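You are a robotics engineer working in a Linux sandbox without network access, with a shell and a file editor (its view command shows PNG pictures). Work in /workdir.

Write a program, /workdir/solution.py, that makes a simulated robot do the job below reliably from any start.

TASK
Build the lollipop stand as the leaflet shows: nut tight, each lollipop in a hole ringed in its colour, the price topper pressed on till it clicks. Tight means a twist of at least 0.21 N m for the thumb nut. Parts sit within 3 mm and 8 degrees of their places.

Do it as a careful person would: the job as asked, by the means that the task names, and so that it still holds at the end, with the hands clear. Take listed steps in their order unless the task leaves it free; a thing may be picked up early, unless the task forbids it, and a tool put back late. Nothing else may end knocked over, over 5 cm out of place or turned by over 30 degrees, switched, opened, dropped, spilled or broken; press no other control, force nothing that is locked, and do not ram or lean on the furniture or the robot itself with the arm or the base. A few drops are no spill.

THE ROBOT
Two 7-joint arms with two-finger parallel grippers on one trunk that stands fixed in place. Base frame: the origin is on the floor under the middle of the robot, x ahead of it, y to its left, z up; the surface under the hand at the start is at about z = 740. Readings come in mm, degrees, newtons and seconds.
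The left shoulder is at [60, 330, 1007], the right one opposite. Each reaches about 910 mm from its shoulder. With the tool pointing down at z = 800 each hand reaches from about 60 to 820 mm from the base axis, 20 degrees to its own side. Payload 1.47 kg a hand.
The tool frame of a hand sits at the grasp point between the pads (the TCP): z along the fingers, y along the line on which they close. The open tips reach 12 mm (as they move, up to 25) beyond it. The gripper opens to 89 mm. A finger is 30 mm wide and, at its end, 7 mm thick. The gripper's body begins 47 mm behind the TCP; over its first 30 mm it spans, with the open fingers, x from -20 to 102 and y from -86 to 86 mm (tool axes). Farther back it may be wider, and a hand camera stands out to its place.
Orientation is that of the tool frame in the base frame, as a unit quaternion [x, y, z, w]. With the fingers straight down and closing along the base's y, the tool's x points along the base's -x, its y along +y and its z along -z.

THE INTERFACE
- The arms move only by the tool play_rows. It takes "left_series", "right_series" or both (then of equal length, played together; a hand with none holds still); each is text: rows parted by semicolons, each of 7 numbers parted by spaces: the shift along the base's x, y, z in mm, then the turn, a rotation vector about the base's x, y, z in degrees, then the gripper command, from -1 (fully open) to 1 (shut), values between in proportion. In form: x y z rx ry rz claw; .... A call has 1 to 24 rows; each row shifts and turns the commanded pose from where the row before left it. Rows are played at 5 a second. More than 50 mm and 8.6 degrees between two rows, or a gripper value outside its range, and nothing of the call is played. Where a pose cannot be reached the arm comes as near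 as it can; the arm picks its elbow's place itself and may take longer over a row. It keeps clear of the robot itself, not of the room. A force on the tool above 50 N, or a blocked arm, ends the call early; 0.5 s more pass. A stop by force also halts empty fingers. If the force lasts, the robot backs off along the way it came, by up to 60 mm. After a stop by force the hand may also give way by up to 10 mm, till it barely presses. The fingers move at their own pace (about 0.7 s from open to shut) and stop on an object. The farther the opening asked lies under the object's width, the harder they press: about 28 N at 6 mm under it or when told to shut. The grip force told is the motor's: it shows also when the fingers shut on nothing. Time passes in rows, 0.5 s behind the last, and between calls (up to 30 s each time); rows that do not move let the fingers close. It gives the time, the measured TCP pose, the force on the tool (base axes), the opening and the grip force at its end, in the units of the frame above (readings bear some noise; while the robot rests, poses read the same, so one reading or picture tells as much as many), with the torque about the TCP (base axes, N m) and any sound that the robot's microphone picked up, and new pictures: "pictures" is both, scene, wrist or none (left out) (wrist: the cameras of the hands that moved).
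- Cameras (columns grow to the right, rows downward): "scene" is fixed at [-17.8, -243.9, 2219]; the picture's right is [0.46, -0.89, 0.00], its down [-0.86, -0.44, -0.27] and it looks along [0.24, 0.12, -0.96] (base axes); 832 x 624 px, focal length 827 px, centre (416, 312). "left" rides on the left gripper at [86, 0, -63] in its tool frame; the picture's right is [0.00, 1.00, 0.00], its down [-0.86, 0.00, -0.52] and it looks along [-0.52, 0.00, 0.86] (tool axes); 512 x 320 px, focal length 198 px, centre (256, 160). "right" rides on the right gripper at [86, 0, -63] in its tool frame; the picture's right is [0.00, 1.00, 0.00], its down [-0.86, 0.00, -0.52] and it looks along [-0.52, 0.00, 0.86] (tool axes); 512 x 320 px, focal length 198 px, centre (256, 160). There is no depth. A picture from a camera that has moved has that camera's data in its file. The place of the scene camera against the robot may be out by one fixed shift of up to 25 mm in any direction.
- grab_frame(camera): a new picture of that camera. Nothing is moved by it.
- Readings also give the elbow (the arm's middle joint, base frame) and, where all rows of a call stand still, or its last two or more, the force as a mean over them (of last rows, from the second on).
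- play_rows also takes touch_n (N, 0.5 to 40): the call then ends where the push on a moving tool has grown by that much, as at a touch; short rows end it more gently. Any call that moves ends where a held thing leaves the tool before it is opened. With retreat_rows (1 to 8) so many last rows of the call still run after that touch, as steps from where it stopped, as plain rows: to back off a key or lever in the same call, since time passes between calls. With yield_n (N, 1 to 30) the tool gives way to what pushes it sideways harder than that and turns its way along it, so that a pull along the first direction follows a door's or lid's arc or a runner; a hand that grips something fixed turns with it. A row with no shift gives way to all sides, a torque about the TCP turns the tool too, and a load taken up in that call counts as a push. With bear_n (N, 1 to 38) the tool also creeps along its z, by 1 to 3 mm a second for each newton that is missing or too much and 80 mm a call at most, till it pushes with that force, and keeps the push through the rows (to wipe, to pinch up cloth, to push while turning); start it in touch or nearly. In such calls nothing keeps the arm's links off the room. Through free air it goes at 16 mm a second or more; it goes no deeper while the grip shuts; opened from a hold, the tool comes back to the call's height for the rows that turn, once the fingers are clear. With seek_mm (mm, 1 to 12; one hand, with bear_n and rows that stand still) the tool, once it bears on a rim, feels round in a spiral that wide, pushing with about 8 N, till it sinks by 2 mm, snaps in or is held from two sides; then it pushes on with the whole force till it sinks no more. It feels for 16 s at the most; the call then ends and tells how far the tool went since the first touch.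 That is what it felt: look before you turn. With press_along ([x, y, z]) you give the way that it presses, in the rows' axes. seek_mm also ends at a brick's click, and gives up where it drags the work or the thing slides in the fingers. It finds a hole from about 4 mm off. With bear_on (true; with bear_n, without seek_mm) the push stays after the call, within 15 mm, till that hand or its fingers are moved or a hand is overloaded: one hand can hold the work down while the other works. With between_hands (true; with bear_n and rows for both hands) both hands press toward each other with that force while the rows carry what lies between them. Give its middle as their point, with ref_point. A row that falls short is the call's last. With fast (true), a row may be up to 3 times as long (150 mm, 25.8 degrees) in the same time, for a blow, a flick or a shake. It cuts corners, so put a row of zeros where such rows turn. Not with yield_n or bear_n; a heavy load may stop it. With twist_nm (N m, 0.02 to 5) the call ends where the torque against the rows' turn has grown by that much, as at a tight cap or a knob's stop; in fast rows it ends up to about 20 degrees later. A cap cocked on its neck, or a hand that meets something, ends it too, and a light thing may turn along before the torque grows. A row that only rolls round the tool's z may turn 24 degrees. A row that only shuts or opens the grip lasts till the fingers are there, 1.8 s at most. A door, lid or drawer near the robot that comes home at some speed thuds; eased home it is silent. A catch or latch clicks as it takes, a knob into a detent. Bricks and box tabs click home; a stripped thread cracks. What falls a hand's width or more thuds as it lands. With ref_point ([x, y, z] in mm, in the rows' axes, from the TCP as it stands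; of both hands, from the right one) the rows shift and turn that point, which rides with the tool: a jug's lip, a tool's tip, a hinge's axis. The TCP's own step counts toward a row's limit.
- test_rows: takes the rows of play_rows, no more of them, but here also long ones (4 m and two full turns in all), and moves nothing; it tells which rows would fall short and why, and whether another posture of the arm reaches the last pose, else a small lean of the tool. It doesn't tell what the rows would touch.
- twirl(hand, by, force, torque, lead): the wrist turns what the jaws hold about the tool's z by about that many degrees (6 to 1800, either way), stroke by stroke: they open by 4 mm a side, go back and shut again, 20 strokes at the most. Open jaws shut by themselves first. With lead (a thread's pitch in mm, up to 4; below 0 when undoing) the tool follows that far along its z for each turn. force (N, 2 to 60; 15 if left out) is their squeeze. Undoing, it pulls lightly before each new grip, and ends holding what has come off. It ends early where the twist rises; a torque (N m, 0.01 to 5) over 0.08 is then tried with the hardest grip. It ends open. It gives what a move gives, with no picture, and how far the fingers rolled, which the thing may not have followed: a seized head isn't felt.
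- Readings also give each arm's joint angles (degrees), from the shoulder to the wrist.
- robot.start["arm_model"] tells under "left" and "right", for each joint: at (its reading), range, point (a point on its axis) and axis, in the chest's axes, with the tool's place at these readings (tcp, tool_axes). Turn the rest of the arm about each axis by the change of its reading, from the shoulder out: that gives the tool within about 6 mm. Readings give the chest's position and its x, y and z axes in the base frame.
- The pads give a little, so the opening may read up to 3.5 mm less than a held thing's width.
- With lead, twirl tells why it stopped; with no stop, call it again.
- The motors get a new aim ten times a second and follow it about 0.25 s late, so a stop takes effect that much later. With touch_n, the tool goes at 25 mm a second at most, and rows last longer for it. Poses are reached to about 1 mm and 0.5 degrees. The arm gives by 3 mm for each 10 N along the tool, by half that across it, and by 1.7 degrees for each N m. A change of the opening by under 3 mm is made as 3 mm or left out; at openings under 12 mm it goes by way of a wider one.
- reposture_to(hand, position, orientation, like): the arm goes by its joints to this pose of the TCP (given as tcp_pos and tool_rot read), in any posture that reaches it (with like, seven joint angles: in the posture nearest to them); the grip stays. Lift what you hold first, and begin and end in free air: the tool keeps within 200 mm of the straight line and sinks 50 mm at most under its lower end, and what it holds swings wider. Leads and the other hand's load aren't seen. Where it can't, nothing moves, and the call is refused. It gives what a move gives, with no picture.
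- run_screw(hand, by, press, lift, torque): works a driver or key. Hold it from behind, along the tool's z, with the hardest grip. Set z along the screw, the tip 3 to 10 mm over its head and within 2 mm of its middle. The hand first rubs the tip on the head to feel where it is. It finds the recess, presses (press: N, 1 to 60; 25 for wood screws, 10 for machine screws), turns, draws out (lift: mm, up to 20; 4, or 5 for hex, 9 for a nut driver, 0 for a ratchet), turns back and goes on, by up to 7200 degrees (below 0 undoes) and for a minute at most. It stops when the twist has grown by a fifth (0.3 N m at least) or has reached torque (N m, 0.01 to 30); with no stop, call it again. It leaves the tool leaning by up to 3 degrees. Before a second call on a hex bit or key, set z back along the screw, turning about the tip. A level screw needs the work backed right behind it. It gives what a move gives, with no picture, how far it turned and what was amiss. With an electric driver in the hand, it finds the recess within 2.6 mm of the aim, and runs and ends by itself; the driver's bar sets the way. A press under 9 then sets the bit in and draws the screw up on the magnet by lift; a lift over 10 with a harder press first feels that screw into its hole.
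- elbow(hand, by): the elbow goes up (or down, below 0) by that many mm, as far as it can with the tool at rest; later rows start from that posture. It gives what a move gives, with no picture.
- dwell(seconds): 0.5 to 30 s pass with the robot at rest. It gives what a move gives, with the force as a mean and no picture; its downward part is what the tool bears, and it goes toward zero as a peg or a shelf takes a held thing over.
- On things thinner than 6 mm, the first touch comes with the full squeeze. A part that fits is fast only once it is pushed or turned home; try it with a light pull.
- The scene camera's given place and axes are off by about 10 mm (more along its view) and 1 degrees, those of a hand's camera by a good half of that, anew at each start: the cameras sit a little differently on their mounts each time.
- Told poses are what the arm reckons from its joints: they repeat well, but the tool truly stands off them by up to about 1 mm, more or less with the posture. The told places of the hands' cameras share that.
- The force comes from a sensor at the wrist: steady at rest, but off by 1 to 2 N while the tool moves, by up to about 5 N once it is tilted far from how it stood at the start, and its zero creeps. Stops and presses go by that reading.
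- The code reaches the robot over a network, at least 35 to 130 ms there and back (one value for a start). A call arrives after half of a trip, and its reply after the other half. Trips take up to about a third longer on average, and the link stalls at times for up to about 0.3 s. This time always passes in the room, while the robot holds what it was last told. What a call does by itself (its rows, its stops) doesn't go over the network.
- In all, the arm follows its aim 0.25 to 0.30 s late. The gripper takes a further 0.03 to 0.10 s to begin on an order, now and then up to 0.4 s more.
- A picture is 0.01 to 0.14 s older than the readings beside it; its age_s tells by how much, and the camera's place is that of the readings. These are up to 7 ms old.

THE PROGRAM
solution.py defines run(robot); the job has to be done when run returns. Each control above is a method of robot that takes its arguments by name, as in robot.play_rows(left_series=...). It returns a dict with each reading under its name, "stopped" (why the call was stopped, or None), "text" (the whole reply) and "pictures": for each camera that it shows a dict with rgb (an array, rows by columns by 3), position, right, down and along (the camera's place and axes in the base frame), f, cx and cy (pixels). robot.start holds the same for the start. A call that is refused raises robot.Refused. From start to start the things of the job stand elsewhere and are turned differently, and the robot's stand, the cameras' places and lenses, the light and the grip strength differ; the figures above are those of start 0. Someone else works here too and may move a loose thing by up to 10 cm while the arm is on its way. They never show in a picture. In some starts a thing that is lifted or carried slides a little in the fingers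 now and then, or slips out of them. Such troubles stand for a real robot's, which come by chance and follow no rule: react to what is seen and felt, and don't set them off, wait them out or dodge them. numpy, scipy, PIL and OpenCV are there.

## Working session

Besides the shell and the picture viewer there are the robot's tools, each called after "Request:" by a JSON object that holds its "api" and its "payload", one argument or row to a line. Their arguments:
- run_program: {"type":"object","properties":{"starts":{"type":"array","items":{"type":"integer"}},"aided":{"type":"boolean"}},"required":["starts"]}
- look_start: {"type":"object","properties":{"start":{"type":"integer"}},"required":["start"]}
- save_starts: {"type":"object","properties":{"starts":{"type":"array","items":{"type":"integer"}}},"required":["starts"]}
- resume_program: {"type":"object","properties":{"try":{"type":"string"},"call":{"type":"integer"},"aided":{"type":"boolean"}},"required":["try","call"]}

Start 0 reads:
t: 0.0
left_tcp_pos: [390.9, 28.1, 1078.6]
left_tool_rot: [-0.001, 1.0, 0.0, 0.0]
left_ft_force: [0.0, 0.0, 0.0]
left_moment: [0.0, 0.0, 0.0]
left_finger_gap: 88.8
left_gripper_force: 0.1
left_joint angles: [37.2, -6.0, 4.9, 105.3, 0.5, 80.8, -137.9]
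left_elbow: [74.1, 313.9, 1304.0]
right_tcp_pos: [404.7, -405.1, 1082.6]
right_tool_rot: [0.0, 1.0, 0.0, -0.002]
right_ft_force: [0.0, 0.0, 0.0]
right_moment: [0.0, 0.0, 0.0]
right_finger_gap: 88.8
right_gripper_force: 0.1
right_joint angles: [-61.2, -32.0, 36.1, 120.6, 18.1, 86.5, 149.3]
right_elbow: [30.0, -211.0, 1278.0]
chest position: [0.0, 0.1, 1007.0]
chest axes: [[1.0, 0.0, 0.0], [0.0, 1.0, 0.0], [0.0, 0.0, 1.0]]
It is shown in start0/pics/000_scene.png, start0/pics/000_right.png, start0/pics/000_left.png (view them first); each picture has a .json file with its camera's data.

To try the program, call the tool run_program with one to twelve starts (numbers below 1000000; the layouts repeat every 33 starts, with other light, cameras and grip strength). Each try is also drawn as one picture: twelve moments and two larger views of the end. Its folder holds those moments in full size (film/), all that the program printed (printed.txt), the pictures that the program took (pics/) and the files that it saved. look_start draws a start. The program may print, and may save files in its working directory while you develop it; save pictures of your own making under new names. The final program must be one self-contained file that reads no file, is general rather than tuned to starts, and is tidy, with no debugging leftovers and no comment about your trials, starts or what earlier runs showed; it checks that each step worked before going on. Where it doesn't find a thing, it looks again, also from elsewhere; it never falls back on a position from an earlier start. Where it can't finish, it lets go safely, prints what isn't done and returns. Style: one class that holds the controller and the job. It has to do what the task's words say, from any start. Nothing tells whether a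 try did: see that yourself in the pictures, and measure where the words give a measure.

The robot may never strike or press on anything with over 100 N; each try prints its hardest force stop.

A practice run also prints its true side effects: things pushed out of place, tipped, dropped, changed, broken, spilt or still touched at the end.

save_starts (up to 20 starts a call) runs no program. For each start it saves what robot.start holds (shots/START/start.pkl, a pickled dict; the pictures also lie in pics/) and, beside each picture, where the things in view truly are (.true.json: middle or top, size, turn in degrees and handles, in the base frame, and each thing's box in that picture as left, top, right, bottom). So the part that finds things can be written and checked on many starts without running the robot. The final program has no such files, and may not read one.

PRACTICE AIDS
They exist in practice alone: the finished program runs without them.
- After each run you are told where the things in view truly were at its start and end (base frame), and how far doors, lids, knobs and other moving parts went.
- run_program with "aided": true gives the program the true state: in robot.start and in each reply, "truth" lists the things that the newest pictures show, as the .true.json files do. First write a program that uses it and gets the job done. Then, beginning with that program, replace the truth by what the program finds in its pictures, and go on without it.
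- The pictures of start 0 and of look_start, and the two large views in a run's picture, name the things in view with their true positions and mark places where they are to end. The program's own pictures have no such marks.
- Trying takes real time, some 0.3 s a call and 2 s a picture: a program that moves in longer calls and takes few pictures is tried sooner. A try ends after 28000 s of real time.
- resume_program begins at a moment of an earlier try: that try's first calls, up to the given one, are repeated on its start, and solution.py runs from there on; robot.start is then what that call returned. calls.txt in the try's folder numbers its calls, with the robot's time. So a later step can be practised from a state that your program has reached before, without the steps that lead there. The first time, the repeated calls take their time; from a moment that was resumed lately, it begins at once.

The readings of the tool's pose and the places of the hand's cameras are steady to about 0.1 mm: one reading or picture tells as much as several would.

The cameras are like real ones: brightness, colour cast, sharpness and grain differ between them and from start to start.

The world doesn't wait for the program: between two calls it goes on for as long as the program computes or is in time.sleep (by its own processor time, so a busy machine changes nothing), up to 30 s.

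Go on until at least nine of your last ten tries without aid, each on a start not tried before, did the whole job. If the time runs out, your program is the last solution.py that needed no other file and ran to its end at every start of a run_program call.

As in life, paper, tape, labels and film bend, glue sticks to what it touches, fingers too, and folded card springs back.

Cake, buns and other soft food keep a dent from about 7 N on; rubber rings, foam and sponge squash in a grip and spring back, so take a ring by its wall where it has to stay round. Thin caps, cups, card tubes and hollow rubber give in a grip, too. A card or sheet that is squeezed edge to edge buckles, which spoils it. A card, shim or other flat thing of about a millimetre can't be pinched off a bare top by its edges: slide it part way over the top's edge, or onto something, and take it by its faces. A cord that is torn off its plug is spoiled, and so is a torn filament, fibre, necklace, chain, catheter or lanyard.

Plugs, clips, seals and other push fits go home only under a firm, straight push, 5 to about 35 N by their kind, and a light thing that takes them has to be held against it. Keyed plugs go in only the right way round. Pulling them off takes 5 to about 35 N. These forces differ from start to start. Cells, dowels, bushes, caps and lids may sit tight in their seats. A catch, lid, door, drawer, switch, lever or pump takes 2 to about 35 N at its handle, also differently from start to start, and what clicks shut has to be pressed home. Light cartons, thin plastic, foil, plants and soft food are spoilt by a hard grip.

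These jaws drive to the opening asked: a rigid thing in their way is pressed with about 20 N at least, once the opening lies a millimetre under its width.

```bash
cd /workdir; ls -laR . | head -50; cat start0/pics/*.json; nproc; free -g; python3 -V
```

```text
.:
total 16
drwxr-xr-x  4 agent agent 4096 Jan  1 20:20 .
drwxr-xr-x 22 root  root  4096 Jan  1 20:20 ..
drwxr-xr-x  2 agent agent 4096 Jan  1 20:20 pics
drwxr-xr-x  3 agent agent 4096 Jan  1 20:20 start0

./pics:
total 8
drwxr-xr-x 2 agent agent 4096 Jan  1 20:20 .
drwxr-xr-x 4 agent agent 4096 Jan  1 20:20 ..

./start0:
total 12
drwxr-xr-x 3 agent agent 4096 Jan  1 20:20 .
drwxr-xr-x 4 agent agent 4096 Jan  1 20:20 ..
drwxr-xr-x 2 agent agent 4096 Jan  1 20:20 pics

./start0/pics:
total 1212
drwxr-xr-x 2 agent agent   4096 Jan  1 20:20 .
drwxr-xr-x 3 agent agent   4096 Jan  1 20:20 ..
-rw-r--r-- 1 agent agent    190 Jan  1  1970 000_left.json
-rw-r--r-- 1 agent agent 283915 Jan  1  1970 000_left.png
-rw-r--r-- 1 agent agent    194 Jan  1  1970 000_right.json
-rw-r--r-- 1 agent agent 220788 Jan  1  1970 000_right.png
-rw-r--r-- 1 agent agent    197 Jan  1  1970 000_scene.json
-rw-r--r-- 1 agent agent 710383 Jan  1  1970 000_scene.png
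{"position": [304.2, 28.1, 1141.2], "right": [-0.0031, 1.0, 0.0014], "down": [0.856, 0.0019, 0.5169], "along": [0.5169, 0.0028, -0.856], "f": 197.5, "cx": 256.0, "cy": 160.0, "age_s": 0.028}{"position": [318.0, -405.7, 1146.4], "right": [-0.0007, 1.0, 0.0003], "down": [0.8573, 0.0004, 0.5148], "along": [0.5148, 0.0007, -0.8573], "f": 197.5, "cx": 256.0, "cy": 160.0, "age_s": 0.026}{"position": [-17.8, -243.9, 2219.0], "right": [0.4564, -0.8898, 0.0], "down": [-0.8571, -0.4396, -0.2685], "along": [0.2389, 0.1225, -0.9633], "f": 827.4, "cx": 416.0, "cy": 312.0, "age_s": 0.025}2
               total        used        free      shared  buff/cache   available
Mem:               3           0           3           0           0           3
Swap:              0           0           0
Python 3.13.15
```

View /workdir/start0/pics/000_scene.png

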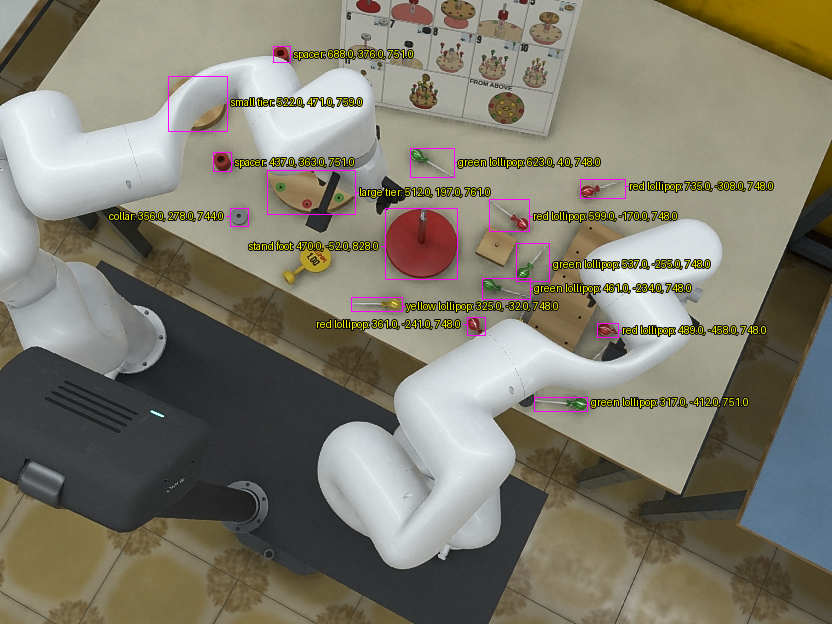

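View /workdir/start0/pics/000_right.png

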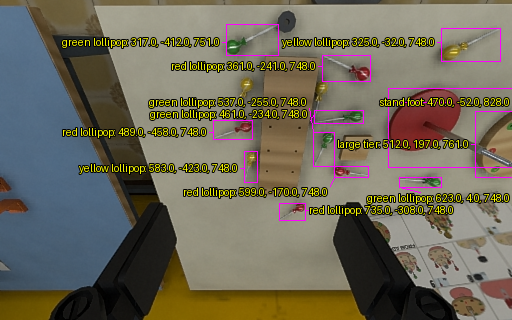

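View /workdir/start0/pics/000_left.png

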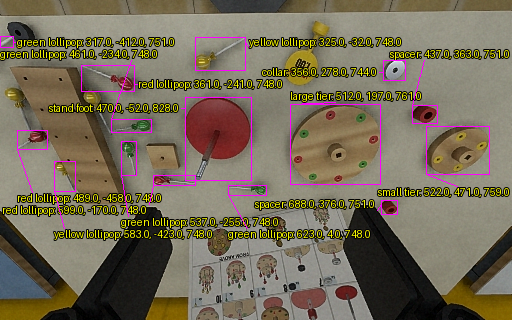

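Request:
{"api": "save_starts", "payload": {
  "starts": [0,1,2,3,4,5,6,7,8,9,10,11]
}}

```text
shots/0: start.pkl, pics/000_scene.true.json, pics/000_right.true.json, pics/000_left.true.json
shots/1: start.pkl, pics/000_scene.true.json, pics/000_right.true.json, pics/000_left.true.json
shots/2: start.pkl, pics/000_scene.true.json, pics/000_right.true.json, pics/000_left.true.json
shots/3: start.pkl, pics/000_scene.true.json, pics/000_right.true.json, pics/000_left.true.json
shots/4: start.pkl, pics/000_scene.true.json, pics/000_right.true.json, pics/000_left.true.json
shots/5: start.pkl, pics/000_scene.true.json, pics/000_right.true.json, pics/000_left.true.json
shots/6: start.pkl, pics/000_scene.true.json, pics/000_right.true.json, pics/000_left.true.json
shots/7: start.pkl, pics/000_scene.true.json, pics/000_right.true.json, pics/000_left.true.json
shots/8: start.pkl, pics/000_scene.true.json, pics/000_right.true.json, pics/000_left.true.json
shots/9: start.pkl, pics/000_scene.true.json, pics/000_right.true.json, pics/000_left.true.json
shots/10: start.pkl, pics/000_scene.true.json, pics/000_right.true.json, pics/000_left.true.json
shots/11: start.pkl, pics/000_scene.true.json, pics/000_right.true.json, pics/000_left.true.json
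```

Request:
{"api": "look_start", "payload": {
  "start": 1
}}

```text
t: 0.0
left_tcp_pos: [448.7, 113.7, 1058.4]
left_tool_rot: [0.0, 1.0, 0.0, 0.0]
left_ft_force: [0.0, 0.0, 0.0]
left_moment: [0.0, 0.0, 0.0]
left_finger_gap: 88.8
left_gripper_force: 0.0
left_joint angles: [27.2, -6.8, 1.7, 109.3, 0.2, 77.4, -151.1]
left_elbow: [75.0, 320.9, 1304.2]
right_tcp_pos: [413.2, -338.4, 1021.4]
right_tool_rot: [0.0, 1.0, 0.0, 0.0]
right_ft_force: [0.0, 0.0, 0.0]
right_moment: [0.0, 0.0, 0.0]
right_finger_gap: 88.8
right_gripper_force: 0.0
right_joint angles: [-60.3, -38.2, 45.6, 130.1, 26.6, 79.9, 153.4]
right_elbow: [17.2, -178.9, 1260.1]
chest position: [-0.2, -0.1, 1007.0]
chest axes: [[1.0, -0.0002, 0.0], [0.0002, 1.0, 0.0], [0.0, 0.0, 1.0]]
pictures: runs/002_start1/pics/000_scene.png, runs/002_start1/pics/000_right.png, runs/002_start1/pics/000_left.png
```

```bash
cd /workdir; ls -R shots/0 runs; for c in scene left right; do python3 -c "
import json
d=json.load(open('shots/0/pics/000_$c.true.json'))
for x in (d if isinstance(d,list) else [d]): print(x)
"; done; python3 -c "
import pickle
d=pickle.load(open('shots/0/start.pkl','rb'))
for k,v in d.items():
    if k!='pictures': print(k,':',v)
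print({k:{a:(b if a!='rgb' else b.shape) for a,b in v.items()} for k,v in d['pictures'].items()})
"
```

```text
runs:
002_start1

runs/002_start1:
pics

runs/002_start1/pics:
000_left.json
000_left.png
000_right.json
000_right.png
000_scene.json
000_scene.png

shots/0:
pics
start.pkl

shots/0/pics:
000_left.json
000_left.png
000_left.true.json
000_right.json
000_right.png
000_right.true.json
000_scene.json
000_scene.png
000_scene.true.json
{'time_s': 0.0, 'things': [{'name': 'stand foot', 'centre': [470.0, -52.0, 828.0], 'size': [136.0, 136.0, 176.0], 'yaw': 165.0, 'tilt': 0, 'foot_top_z': [740.0, 916.0], 'box': [385, 208, 457, 279]}, {'name': 'large tier', 'centre': [512.0, 197.0, 761.0], 'size': [184.0, 184.0, 42.0], 'yaw': -73.0, 'tilt': 0, 'foot_top_z': [740.0, 782.0], 'box': [267, 170, 355, 214]}, {'name': 'small tier', 'centre': [522.0, 471.0, 759.0], 'size': [112.0, 112.0, 38.0], 'yaw': 68.0, 'tilt': 0, 'foot_top_z': [740.0, 778.0], 'box': [168, 76, 227, 131]}, {'name': 'spacer', 'centre': [688.0, 376.0, 751.0], 'size': [30.0, 30.0, 22.0], 'yaw': 69.0, 'tilt': 0, 'foot_top_z': [740.0, 762.0], 'box': [273, 46, 290, 62]}, {'name': 'spacer', 'centre': [437.0, 363.0, 751.0], 'size': [30.0, 30.0, 22.0], 'yaw': -77.0, 'tilt': 0, 'foot_top_z': [740.0, 762.0], 'box': [213, 152, 231, 171]}, {'name': 'collar', 'centre': [356.0, 278.0, 744.0], 'size': [32.0, 32.0, 9.0], 'yaw': 1.0, 'tilt': 0, 'foot_top_z': [740.0, 749.0], 'box': [230, 208, 248, 226]}, {'name': 'red lollipop', 'centre': [489.0, -458.0, 748.0], 'size': [25.0, 25.0, 95.0], 'yaw': -156.0, 'tilt': 83, 'foot_top_z': [729.0, 767.0], 'box': [597, 323, 618, 337]}, {'name': 'red lollipop', 'centre': [361.0, -241.0, 748.0], 'size': [25.0, 25.0, 95.0], 'yaw': 159.0, 'tilt': 83, 'foot_top_z': [729.0, 767.0], 'box': [467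, 317, 485, 335]}, {'name': 'red lollipop', 'centre': [599.0, -170.0, 748.0], 'size': [25.0, 25.0, 95.0], 'yaw': -14.0, 'tilt': 83, 'foot_top_z': [729.0, 767.0], 'box': [489, 199, 529, 231]}, {'name': 'red lollipop', 'centre': [735.0, -308.0, 748.0], 'size': [25.0, 25.0, 95.0], 'yaw': -131.0, 'tilt': 83, 'foot_top_z': [729.0, 767.0], 'box': [580, 179, 625, 198]}, {'name': 'green lollipop', 'centre': [461.0, -234.0, 748.0], 'size': [25.0, 25.0, 95.0], 'yaw': -168.0, 'tilt': 83, 'foot_top_z': [729.0, 767.0], 'box': [482, 278, 530, 299]}, {'name': 'green lollipop', 'centre': [537.0, -255.0, 748.0], 'size': [25.0, 25.0, 95.0], 'yaw': -101.0, 'tilt': 83, 'foot_top_z': [729.0, 767.0], 'box': [516, 243, 549, 281]}, {'name': 'green lollipop', 'centre': [317.0, -412.0, 751.0], 'size': [25.0, 25.0, 95.0], 'yaw': 23.0, 'tilt': 87, 'foot_top_z': [736.0, 766.0], 'box': [534, 397, 587, 411]}, {'name': 'green lollipop', 'centre': [623.0, 4.0, 748.0], 'size': [25.0, 25.0, 95.0], 'yaw': 178.0, 'tilt': 83, 'foot_top_z': [729.0, 767.0], 'box': [410, 148, 454, 177]}, {'name': 'yellow lollipop', 'centre': [325.0, -32.0, 748.0], 'size': [25.0, 25.0, 95.0], 'yaw': -126.0, 'tilt': 83, 'foot_top_z': [727.0, 769.0], 'box': [351, 297, 402, 311]}, {'name': 'yellow lollipop', 'centre': [583.0, -423.0, 748.0], 'size': [25.0, 25.0, 95.0], 'yaw': -104.0, 'tilt': 83, 'foot_top_z': [729.0, 767.0]}]}
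{'time_s': 0.0, 'things': [{'name': 'stand foot', 'centre': [470.0, -52.0, 828.0], 'size': [136.0, 136.0, 176.0], 'yaw': 165.0, 'tilt': 0, 'foot_top_z': [740.0, 916.0], 'box': [185, 97, 251, 180]}, {'name': 'large tier', 'centre': [512.0, 197.0, 761.0], 'size': [184.0, 184.0, 42.0], 'yaw': -73.0, 'tilt': 0, 'foot_top_z': [740.0, 782.0], 'box': [290, 104, 380, 184]}, {'name': 'small tier', 'centre': [522.0, 471.0, 759.0], 'size': [112.0, 112.0, 38.0], 'yaw': 68.0, 'tilt': 0, 'foot_top_z': [740.0, 778.0], 'box': [426, 126, 489, 174]}, {'name': 'spacer', 'centre': [688.0, 376.0, 751.0], 'size': [30.0, 30.0, 22.0], 'yaw': 69.0, 'tilt': 0, 'foot_top_z': [740.0, 762.0], 'box': [381, 200, 397, 214]}, {'name': 'spacer', 'centre': [437.0, 363.0, 751.0], 'size': [30.0, 30.0, 22.0], 'yaw': -77.0, 'tilt': 0, 'foot_top_z': [740.0, 762.0], 'box': [412, 105, 437, 123]}, {'name': 'collar', 'centre': [356.0, 278.0, 744.0], 'size': [32.0, 32.0, 9.0], 'yaw': 1.0, 'tilt': 0, 'foot_top_z': [740.0, 749.0], 'box': [383, 60, 405, 80]}, {'name': 'red lollipop', 'centre': [489.0, -458.0, 748.0], 'size': [25.0, 25.0, 95.0], 'yaw': -156.0, 'tilt': 83, 'foot_top_z': [729.0, 767.0], 'box': [17, 130, 47, 149]}, {'name': 'red lollipop', 'centre': [361.0, -241.0, 748.0], 'size': [25.0, 25.0, 95.0], 'yaw': 159.0, 'tilt': 83, 'foot_top_z': [729.0, 767.0], 'box': [81, 65, 134, 91]}, {'name': 'red lollipop', 'centre': [599.0, -170.0, 748.0], 'size': [25.0, 25.0, 95.0], 'yaw': -14.0, 'tilt': 83, 'foot_top_z': [729.0, 767.0], 'box': [153, 175, 195, 185]}, {'name': 'red lollipop', 'centre': [735.0, -308.0, 748.0], 'size': [25.0, 25.0, 95.0], 'yaw': -131.0, 'tilt': 83, 'foot_top_z': [729.0, 767.0]}, {'name': 'green lollipop', 'centre': [461.0, -234.0, 748.0], 'size': [25.0, 25.0, 95.0], 'yaw': -168.0, 'tilt': 83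, 'foot_top_z': [729.0, 767.0], 'box': [111, 119, 151, 132]}, {'name': 'green lollipop', 'centre': [537.0, -255.0, 748.0], 'size': [25.0, 25.0, 95.0], 'yaw': -101.0, 'tilt': 83, 'foot_top_z': [729.0, 767.0], 'box': [121, 141, 136, 175]}, {'name': 'green lollipop', 'centre': [317.0, -412.0, 751.0], 'size': [25.0, 25.0, 95.0], 'yaw': 23.0, 'tilt': 87, 'foot_top_z': [736.0, 766.0], 'box': [0, 36, 13, 47]}, {'name': 'green lollipop', 'centre': [623.0, 4.0, 748.0], 'size': [25.0, 25.0, 95.0], 'yaw': 178.0, 'tilt': 83, 'foot_top_z': [729.0, 767.0], 'box': [228, 185, 266, 195]}, {'name': 'yellow lollipop', 'centre': [325.0, -32.0, 748.0], 'size': [25.0, 25.0, 95.0], 'yaw': -126.0, 'tilt': 83, 'foot_top_z': [727.0, 769.0], 'box': [195, 37, 245, 70]}, {'name': 'yellow lollipop', 'centre': [583.0, -423.0, 748.0], 'size': [25.0, 25.0, 95.0], 'yaw': -104.0, 'tilt': 83, 'foot_top_z': [729.0, 767.0], 'box': [54, 161, 75, 191]}]}
{'time_s': 0.0, 'things': [{'name': 'stand foot', 'centre': [470.0, -52.0, 828.0], 'size': [136.0, 136.0, 176.0], 'yaw': 165.0, 'tilt': 0, 'foot_top_z': [740.0, 916.0], 'box': [388, 88, 512, 167]}, {'name': 'large tier', 'centre': [512.0, 197.0, 761.0], 'size': [184.0, 184.0, 42.0], 'yaw': -73.0, 'tilt': 0, 'foot_top_z': [740.0, 782.0], 'box': [475, 111, 512, 177]}, {'name': 'small tier', 'centre': [522.0, 471.0, 759.0], 'size': [112.0, 112.0, 38.0], 'yaw': 68.0, 'tilt': 0, 'foot_top_z': [740.0, 778.0]}, {'name': 'spacer', 'centre': [688.0, 376.0, 751.0], 'size': [30.0, 30.0, 22.0], 'yaw': 69.0, 'tilt': 0, 'foot_top_z': [740.0, 762.0]}, {'name': 'spacer', 'centre': [437.0, 363.0, 751.0], 'size': [30.0, 30.0, 22.0], 'yaw': -77.0, 'tilt': 0, 'foot_top_z': [740.0, 762.0]}, {'name': 'collar', 'centre': [356.0, 278.0, 744.0], 'size': [32.0, 32.0, 9.0], 'yaw': 1.0,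 'tilt': 0, 'foot_top_z': [740.0, 749.0]}, {'name': 'red lollipop', 'centre': [489.0, -458.0, 748.0], 'size': [25.0, 25.0, 95.0], 'yaw': -156.0, 'tilt': 83, 'foot_top_z': [729.0, 767.0], 'box': [213, 120, 252, 139]}, {'name': 'red lollipop', 'centre': [361.0, -241.0, 748.0], 'size': [25.0, 25.0, 95.0], 'yaw': 159.0, 'tilt': 83, 'foot_top_z': [729.0, 767.0], 'box': [322, 55, 370, 81]}, {'name': 'red lollipop', 'centre': [599.0, -170.0, 748.0], 'size': [25.0, 25.0, 95.0], 'yaw': -14.0, 'tilt': 83, 'foot_top_z': [729.0, 767.0], 'box': [334, 166, 368, 177]}, {'name': 'red lollipop', 'centre': [735.0, -308.0, 748.0], 'size': [25.0, 25.0, 95.0], 'yaw': -131.0, 'tilt': 83, 'foot_top_z': [729.0, 767.0], 'box': [279, 203, 305, 220]}, {'name': 'green lollipop', 'centre': [461.0, -234.0, 748.0], 'size': [25.0, 25.0, 95.0], 'yaw': -168.0, 'tilt': 83, 'foot_top_z': [729.0, 767.0], 'box': [314, 110, 363, 123]}, {'name': 'green lollipop', 'centre': [537.0, -255.0, 748.0], 'size': [25.0, 25.0, 95.0], 'yaw': -101.0, 'tilt': 83, 'foot_top_z': [729.0, 767.0], 'box': [313, 132, 334, 166]}, {'name': 'green lollipop', 'centre': [317.0, -412.0, 751.0], 'size': [25.0, 25.0, 95.0], 'yaw': 23.0, 'tilt': 87, 'foot_top_z': [736.0, 766.0], 'box': [226, 24, 278, 55]}, {'name': 'green lollipop', 'centre': [623.0, 4.0, 748.0], 'size': [25.0, 25.0, 95.0], 'yaw': 178.0, 'tilt': 83, 'foot_top_z': [729.0, 767.0], 'box': [399, 177, 441, 187]}, {'name': 'yellow lollipop', 'centre': [325.0, -32.0, 748.0], 'size': [25.0, 25.0, 95.0], 'yaw': -126.0, 'tilt': 83, 'foot_top_z': [727.0, 769.0], 'box': [441, 28, 500, 61]}, {'name': 'yellow lollipop', 'centre': [583.0, -423.0, 748.0], 'size': [25.0, 25.0, 95.0], 'yaw': -104.0, 'tilt': 83, 'foot_top_z': [729.0, 767.0], 'box': [244, 151, 257, 182]}]}
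stopped : None
text : t: 0.0
left_tcp_pos: [390.9, 28.1, 1078.6]
left_tool_rot: [-0.001, 1.0, 0.0, 0.0]
left_ft_force: [0.0, 0.0, 0.0]
left_moment: [0.0, 0.0, 0.0]
left_finger_gap: 88.8
left_gripper_force: 0.1
left_joint angles: [37.2, -6.0, 4.9, 105.3, 0.5, 80.8, -137.9]
left_elbow: [74.1, 313.9, 1304.0]
right_tcp_pos: [404.7, -405.1, 1082.6]
right_tool_rot: [0.0, 1.0, 0.0, -0.002]
right_ft_force: [0.0, 0.0, 0.0]
right_moment: [0.0, 0.0, 0.0]
right_finger_gap: 88.8
right_gripper_force: 0.1
right_joint angles: [-61.2, -32.0, 36.1, 120.6, 18.1, 86.5, 149.3]
right_elbow: [30.0, -211.0, 1278.0]
chest position: [0.0, 0.1, 1007.0]
chest axes: [[1.0, 0.0, 0.0], [0.0, 1.0, 0.0], [0.0, 0.0, 1.0]]
t : 0.0
left_tcp_pos : [390.9, 28.1, 1078.6]
left_tool_rot : [-0.001, 1.0, 0.0, 0.0]
left_ft_force : [0.0, 0.0, 0.0]
left_moment : [0.0, 0.0, 0.0]
left_finger_gap : 88.8
left_gripper_force : 0.1
left_joint angles : [37.2, -6.0, 4.9, 105.3, 0.5, 80.8, -137.9]
left_elbow : [74.1, 313.9, 1304.0]
right_tcp_pos : [404.7, -405.1, 1082.6]
right_tool_rot : [0.0, 1.0, 0.0, -0.002]
right_ft_force : [0.0, 0.0, 0.0]
right_moment : [0.0, 0.0, 0.0]
right_finger_gap : 88.8
right_gripper_force : 0.1
right_joint angles : [-61.2, -32.0, 36.1, 120.6, 18.1, 86.5, 149.3]
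right_elbow : [30.0, -211.0, 1278.0]
chest position : [0.0, 0.1, 1007.0]
chest axes : [[1.0, 0.0, 0.0], [0.0, 1.0, 0.0], [0.0, 0.0, 1.0]]
arm_model : {'left': {'at': [37.21, -6.04, 4.88, 105.27, 0.49, 80.77, -137.87], 'range': [[-175.0, 175.0], [-116.0, 118.0], [-175.0, 175.0], [-3.0, 181.0], [-175.0, 175.0], [-95.0, 178.0], [-175.0, 175.0]], 'point': [[60.0, 330.0, 0.0], [60.0, 330.0, 0.0], [35.5, 348.6, 291.4], [74.2, 313.6, 296.9], [334.3, 78.7, 318.3], [334.3, 78.7, 318.3], [390.8, 27.9, 221.3]], 'axis': [[0.0, 0.0, -1.0], [0.6047, 0.7965, 0.0], [0.0838, -0.0636, -0.9945], [0.6699, 0.7424, 0.0089], [-0.7338, 0.6601, 0.1607], [0.6689, 0.7434, 0.0005], [-0.0002, -0.0006, 1.0]], 'slides': [False, False, False, False, False, False, False], 'tcp': [390.8, 28.0, 71.5], 'tool_axes': [[-1.0, -0.0026, -0.0002], [-0.0026, 1.0, 0.0005], [0.0002, 0.0006, -1.0]]}, 'right': {'at': [-61.21, -32.01, 36.1, 120.64, 18.14, 86.47, 149.3], 'range': [[-175.0, 175.0], [-116.0, 118.0], [-175.0, 175.0], [-3.0, 181.0], [-175.0, 175.0], [-95.0, 178.0], [-175.0, 175.0]], 'point': [[60.0, -330.0, 0.0], [60.0, -330.0, 0.0], [-14.8, -193.9, 248.5], [29.6, -210.5, 270.9], [340.0, -366.5, 322.6], [340.0, -366.5, 322.6], [405.1, -405.3, 225.4]], 'axis': [[0.0, 0.0, 1.0], [0.8764, 0.4816, 0.0], [-0.2553, 0.4645, 0.848], [0.4674, 0.827, -0.3123], [0.8583, -0.5092, -0.0637], [0.5101, 0.8601, -0.0017], [-0.0027, -0.0004, -1.0]], 'slides': [False, False, False, False, False, False, False], 'tcp': [404.7, -405.3, 75.6], 'tool_axes': [[-1.0, -0.0004, 0.0027], [-0.0004, 1.0, -0.0004], [-0.0027, -0.0004, -1.0]]}}
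{'scene': {'position': array([ -17.8, -243.9, 2219. ]), 'right': array([ 0.4564, -0.8898,  0.    ]), 'down': array([-0.8571, -0.4396, -0.2685]), 'along': array([ 0.2389,  0.1225, -0.9633]), 'f': 827.4, 'cx': 416.0, 'cy': 312.0, 'age_s': 0.025, 'rgb': (624, 832, 3)}, 'right': {'position': array([ 318. , -405.7, 1146.4]), 'right': array([-7.e-04,  1.e+00,  3.e-04]), 'down': array([8.573e-01, 4.000e-04, 5.148e-01]), 'along': array([ 5.148e-01,  7.000e-04, -8.573e-01]), 'f': 197.5, 'cx': 256.0, 'cy': 160.0, 'age_s': 0.026, 'rgb': (320, 512, 3)}, 'left': {'position': array([ 304.2,   28.1, 1141.2]), 'right': array([-0.0031,  1.    ,  0.0014]), 'down': array([0.856 , 0.0019, 0.5169]), 'along': array([ 0.5169,  0.0028, -0.856 ]), 'f': 197.5, 'cx': 256.0, 'cy': 160.0, 'age_s': 0.028, 'rgb': (320, 512, 3)}}
```

View /workdir/runs/002_start1/pics/000_scene.png

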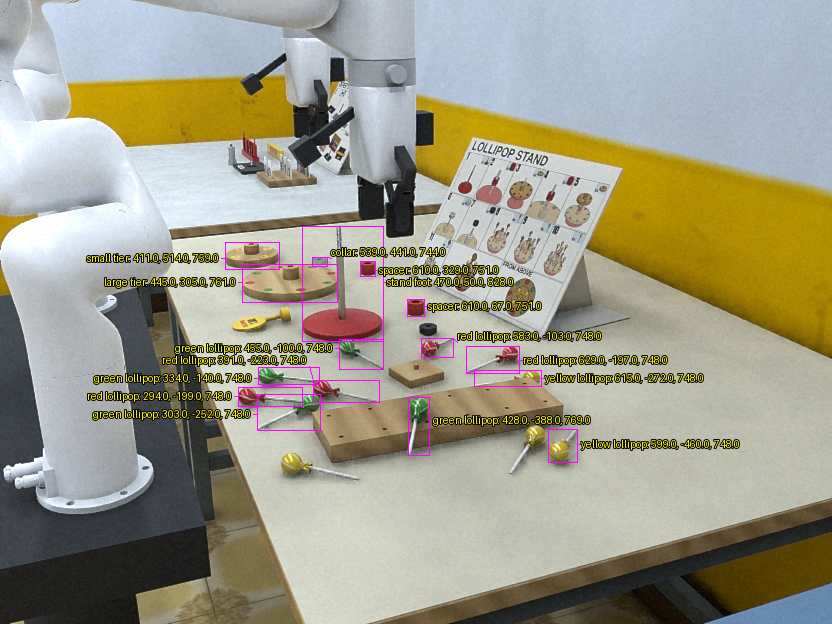

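```bash
cd /workdir; mkdir -p tmp; cat > tmp/mont.py <<'E'
import sys
from PIL import Image
def mont(files, cols, out, scale=1.0):
    ims=[Image.open(f).convert('RGB') for f in files]
    ims=[i.resize((int(i.width*scale),int(i.height*scale)),Image.LANCZOS) for i in ims]
    w=max(i.width for i in ims);h=max(i.height for i in ims)
    rows=(len(ims)+cols-1)//cols
    M=Image.new('RGB',(w*cols,h*rows))
    for k,i in enumerate(ims): M.paste(i,((k%cols)*w,(k//cols)*h))
    M.save(out)
if __name__=='__main__':
    mont(sys.argv[4:],int(sys.argv[2]),sys.argv[1],float(sys.argv[3]))
E
python3 tmp/mont.py tmp/a.png 2 1 shots/{2,3,4,5}/pics/000_scene.png
python3 tmp/mont.py tmp/b.png 2 1 shots/{6,7,8,9}/pics/000_scene.png
python3 - <<'E'
import pickle,json
for s in range(12):
    d=pickle.load(open(f'shots/{s}/start.pkl','rb'))
    p=d['pictures']
    print(s,d['left_tcp_pos'],d['right_tcp_pos'],p['scene']['position'],p['scene']['f'],p['left']['f'],p['left']['rgb'].shape,p['scene']['rgb'].shape, d['chest position'])
    t=json.load(open(f'shots/{s}/pics/000_scene.true.json'))['things']
    print('   ',len(t),[(x['name'],x['centre'],x['size'],x['yaw'],x['tilt']) for x in t if 'lolli' not in x['name']])
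E
```

```text
0 [390.9, 28.1, 1078.6] [404.7, -405.1, 1082.6] [ -17.8 -243.9 2219. ] 827.4 197.5 (320, 512, 3) (624, 832, 3) [0.0, 0.1, 1007.0]
    16 [('stand foot', [470.0, -52.0, 828.0], [136.0, 136.0, 176.0], 165.0, 0), ('large tier', [512.0, 197.0, 761.0], [184.0, 184.0, 42.0], -73.0, 0), ('small tier', [522.0, 471.0, 759.0], [112.0, 112.0, 38.0], 68.0, 0), ('spacer', [688.0, 376.0, 751.0], [30.0, 30.0, 22.0], 69.0, 0), ('spacer', [437.0, 363.0, 751.0], [30.0, 30.0, 22.0], -77.0, 0), ('collar', [356.0, 278.0, 744.0], [32.0, 32.0, 9.0], 1.0, 0)]
1 [448.7, 113.7, 1058.4] [413.2, -338.4, 1021.4] [   85.5 -1241.4  1266.9] 857.2 197.5 (320, 512, 3) (624, 832, 3) [-0.2, -0.1, 1007.0]
    16 [('stand foot', [470.0, 50.0, 828.0], [136.0, 136.0, 176.0], -90.0, 0), ('large tier', [445.0, 305.0, 761.0], [184.0, 184.0, 42.0], -91.0, 0), ('small tier', [411.0, 514.0, 759.0], [112.0, 112.0, 38.0], -110.0, 0), ('spacer', [610.0, 329.0, 751.0], [30.0, 30.0, 22.0], -5.0, 0), ('spacer', [610.0, 67.0, 751.0], [30.0, 30.0, 22.0], -63.0, 0), ('collar', [539.0, 441.0, 744.0], [32.0, 32.0, 9.0], 34.0, 0)]
2 [423.1, 187.4, 1019.6] [358.2, -157.8, 1094.0] [ 155.7  289.1 1862.3] 639.3 197.5 (320, 512, 3) (624, 832, 3) [0.1, 0.1, 1006.9]
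    16 [('stand foot', [579.0, 56.0, 828.0], [136.0, 136.0, 176.0], 82.0, 0), ('large tier', [460.0, 265.0, 761.0], [184.0, 184.0, 42.0], -105.0, 0), ('small tier', [404.0, 490.0, 759.0], [112.0, 112.0, 38.0], 167.0, 0), ('spacer', [614.0, 250.0, 751.0], [30.0, 30.0, 22.0], -72.0, 0), ('spacer', [665.0, 359.0, 751.0], [30.0, 30.0, 22.0], -113.0, 0), ('collar', [373.0, -1.0, 744.0], [32.0, 32.0, 9.0], 86.0, 0)]
3 [460.6, 44.6, 999.7] [399.1, -342.0, 1094.6] [ 361.8   84.7 1873.3] 535.0 197.5 (320, 512, 3) (624, 832, 3) [-0.1, 0.0, 1007.1]
    16 [('stand foot', [597.0, -23.0, 828.0], [136.0, 136.0, 176.0], 89.0, 0), ('large tier', [618.0, 186.0, 761.0], [184.0, 184.0, 42.0], -83.0, 0), ('small tier', [431.0, 391.0, 759.0], [112.0, 112.0, 38.0], 176.0, 0), ('spacer', [879.0, 308.0, 751.0], [30.0, 30.0, 22.0], -37.0, 0), ('spacer', [666.0, 442.0, 751.0], [30.0, 30.0, 22.0], -44.0, 0), ('collar', [397.0, -40.0, 744.0], [32.0, 32.0, 9.0], 13.0, 0)]
4 [457.5, 72.2, 991.5] [409.2, -342.7, 1085.0] [ 219.5   91.2 1822.1] 683.9 197.5 (320, 512, 3) (624, 832, 3) [0.1, -0.1, 1007.2]
    16 [('stand foot', [509.0, -61.0, 828.0], [136.0, 136.0, 176.0], 180.0, 0), ('large tier', [629.0, 220.0, 761.0], [184.0, 184.0, 42.0], 11.0, 0), ('small tier', [427.0, 266.0, 759.0], [112.0, 112.0, 38.0], -106.0, 0), ('spacer', [594.0, 374.0, 751.0], [30.0, 30.0, 22.0], -12.0, 0), ('spacer', [819.0, 317.0, 751.0], [30.0, 30.0, 22.0], 117.0, 0), ('collar', [438.0, 47.0, 744.0], [32.0, 32.0, 9.0], -5.0, 0)]
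5 [427.9, 176.5, 1066.8] [402.6, -228.5, 1068.4] [ 243.8 -214.6 1859.4] 671.7 197.5 (320, 512, 3) (624, 832, 3) [0.1, 0.1, 1007.0]
    16 [('stand foot', [531.0, 128.0, 828.0], [136.0, 136.0, 176.0], -179.0, 0), ('large tier', [475.0, 319.0, 761.0], [184.0, 184.0, 42.0], -85.0, 0), ('small tier', [297.0, 431.0, 759.0], [112.0, 112.0, 38.0], -96.0, 0), ('spacer', [677.0, 431.0, 751.0], [30.0, 30.0, 22.0], -90.0, 0), ('spacer', [612.0, 259.0, 751.0], [30.0, 30.0, 22.0], -24.0, 0), ('collar', [315.0, 310.0, 744.0], [32.0, 32.0, 9.0], -60.0, 0)]
6 [523.6, 93.5, 1032.7] [367.6, -281.5, 1078.2] [ 197.7   81.3 1822.6] 725.9 197.5 (320, 512, 3) (624, 832, 3) [0.0, -0.1, 1006.8]
    16 [('stand foot', [610.0, -72.0, 828.0], [136.0, 136.0, 176.0], 66.0, 0), ('large tier', [583.0, 175.0, 761.0], [184.0, 184.0, 42.0], -114.0, 0), ('small tier', [365.0, 100.0, 759.0], [112.0, 112.0, 38.0], -114.0, 0), ('spacer', [376.0, 214.0, 751.0], [30.0, 30.0, 22.0], -77.0, 0), ('spacer', [642.0, 333.0, 751.0], [30.0, 30.0, 22.0], 108.0, 0), ('collar', [386.0, -144.0, 744.0], [32.0, 32.0, 9.0], 89.0, 0)]
7 [430.6, 169.7, 1037.8] [419.4, -196.3, 1024.9] [ 147.7  175.  1899.6] 726.4 197.5 (320, 512, 3) (624, 832, 3) [0.0, -0.0, 1007.0]
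    16 [('stand foot', [495.0, 8.0, 828.0], [136.0, 136.0, 176.0], 56.0, 0), ('large tier', [770.0, 426.0, 761.0], [184.0, 184.0, 42.0], 39.0, 0), ('small tier', [351.0, 261.0, 759.0], [112.0, 112.0, 38.0], 79.0, 0), ('spacer', [498.0, 277.0, 751.0], [30.0, 30.0, 22.0], -151.0, 0), ('spacer', [337.0, 496.0, 751.0], [30.0, 30.0, 22.0], 107.0, 0), ('collar', [360.0, 98.0, 744.0], [32.0, 32.0, 9.0], -15.0, 0)]
8 [453.1, 265.0, 1006.0] [479.2, -118.4, 996.9] [  90.8  919.8 1540.8] 667.6 197.5 (320, 512, 3) (624, 832, 3) [-0.1, 0.1, 1007.0]
    16 [('stand foot', [421.0, 141.0, 828.0], [136.0, 136.0, 176.0], 26.0, 0), ('large tier', [423.0, 432.0, 761.0], [184.0, 184.0, 42.0], -155.0, 0), ('small tier', [451.0, 690.0, 759.0], [112.0, 112.0, 38.0], 34.0, 0), ('spacer', [731.0, 603.0, 751.0], [30.0, 30.0, 22.0], 77.0, 0), ('spacer', [662.0, 510.0, 751.0], [30.0, 30.0, 22.0], 85.0, 0), ('collar', [583.0, 134.0, 744.0], [32.0, 32.0, 9.0], -59.0, 0)]
9 [474.1, 389.4, 1029.4] [496.3, -86.8, 1014.0] [ 211.9  413.5 1899.5] 489.5 197.5 (320, 512, 3) (624, 832, 3) [-0.2, 0.1, 1007.1]
    16 [('stand foot', [541.0, 204.0, 828.0], [136.0, 136.0, 176.0], 156.0, 0), ('large tier', [500.0, 444.0, 761.0], [184.0, 184.0, 42.0], -78.0, 0), ('small tier', [312.0, 571.0, 759.0], [112.0, 112.0, 38.0], 178.0, 0), ('spacer', [678.0, 530.0, 751.0], [30.0, 30.0, 22.0], -110.0, 0), ('spacer', [301.0, 699.0, 751.0], [30.0, 30.0, 22.0], -158.0, 0), ('collar', [408.0, 294.0, 744.0], [32.0, 32.0, 9.0], -67.0, 0)]
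10 [434.8, 159.0, 1038.9] [420.9, -193.4, 1047.7] [ 203.2   65.4 1893.5] 680.4 197.5 (320, 512, 3) (624, 832, 3) [-0.0, -0.0, 1007.0]
    16 [('stand foot', [470.0, 150.0, 828.0], [136.0, 136.0, 176.0], -90.0, 0), ('large tier', [451.0, 374.0, 761.0], [184.0, 184.0, 42.0], 85.0, 0), ('small tier', [408.0, 631.0, 759.0], [112.0, 112.0, 38.0], -37.0, 0), ('spacer', [594.0, 286.0, 751.0], [30.0, 30.0, 22.0], 63.0, 0), ('spacer', [643.0, 455.0, 751.0], [30.0, 30.0, 22.0], -37.0, 0), ('collar', [346.0, 142.0, 744.0], [32.0, 32.0, 9.0], -11.0, 0)]
11 [424.4, 184.3, 1003.1] [423.4, -186.6, 1082.3] [-106.7 -400.9 1545.1] 783.7 197.5 (320, 512, 3) (624, 832, 3) [-0.1, -0.1, 1007.0]
    16 [('stand foot', [434.0, 199.0, 828.0], [136.0, 136.0, 176.0], -138.0, 0), ('large tier', [498.0, 527.0, 761.0], [184.0, 184.0, 42.0], 24.0, 0), ('small tier', [271.0, 452.0, 759.0], [112.0, 112.0, 38.0], 68.0, 0), ('spacer', [555.0, 702.0, 751.0], [30.0, 30.0, 22.0], -98.0, 0), ('spacer', [570.0, 327.0, 751.0], [30.0, 30.0, 22.0], 79.0, 0), ('collar', [606.0, 140.0, 744.0], [32.0, 32.0, 9.0], -176.0, 0)]
```

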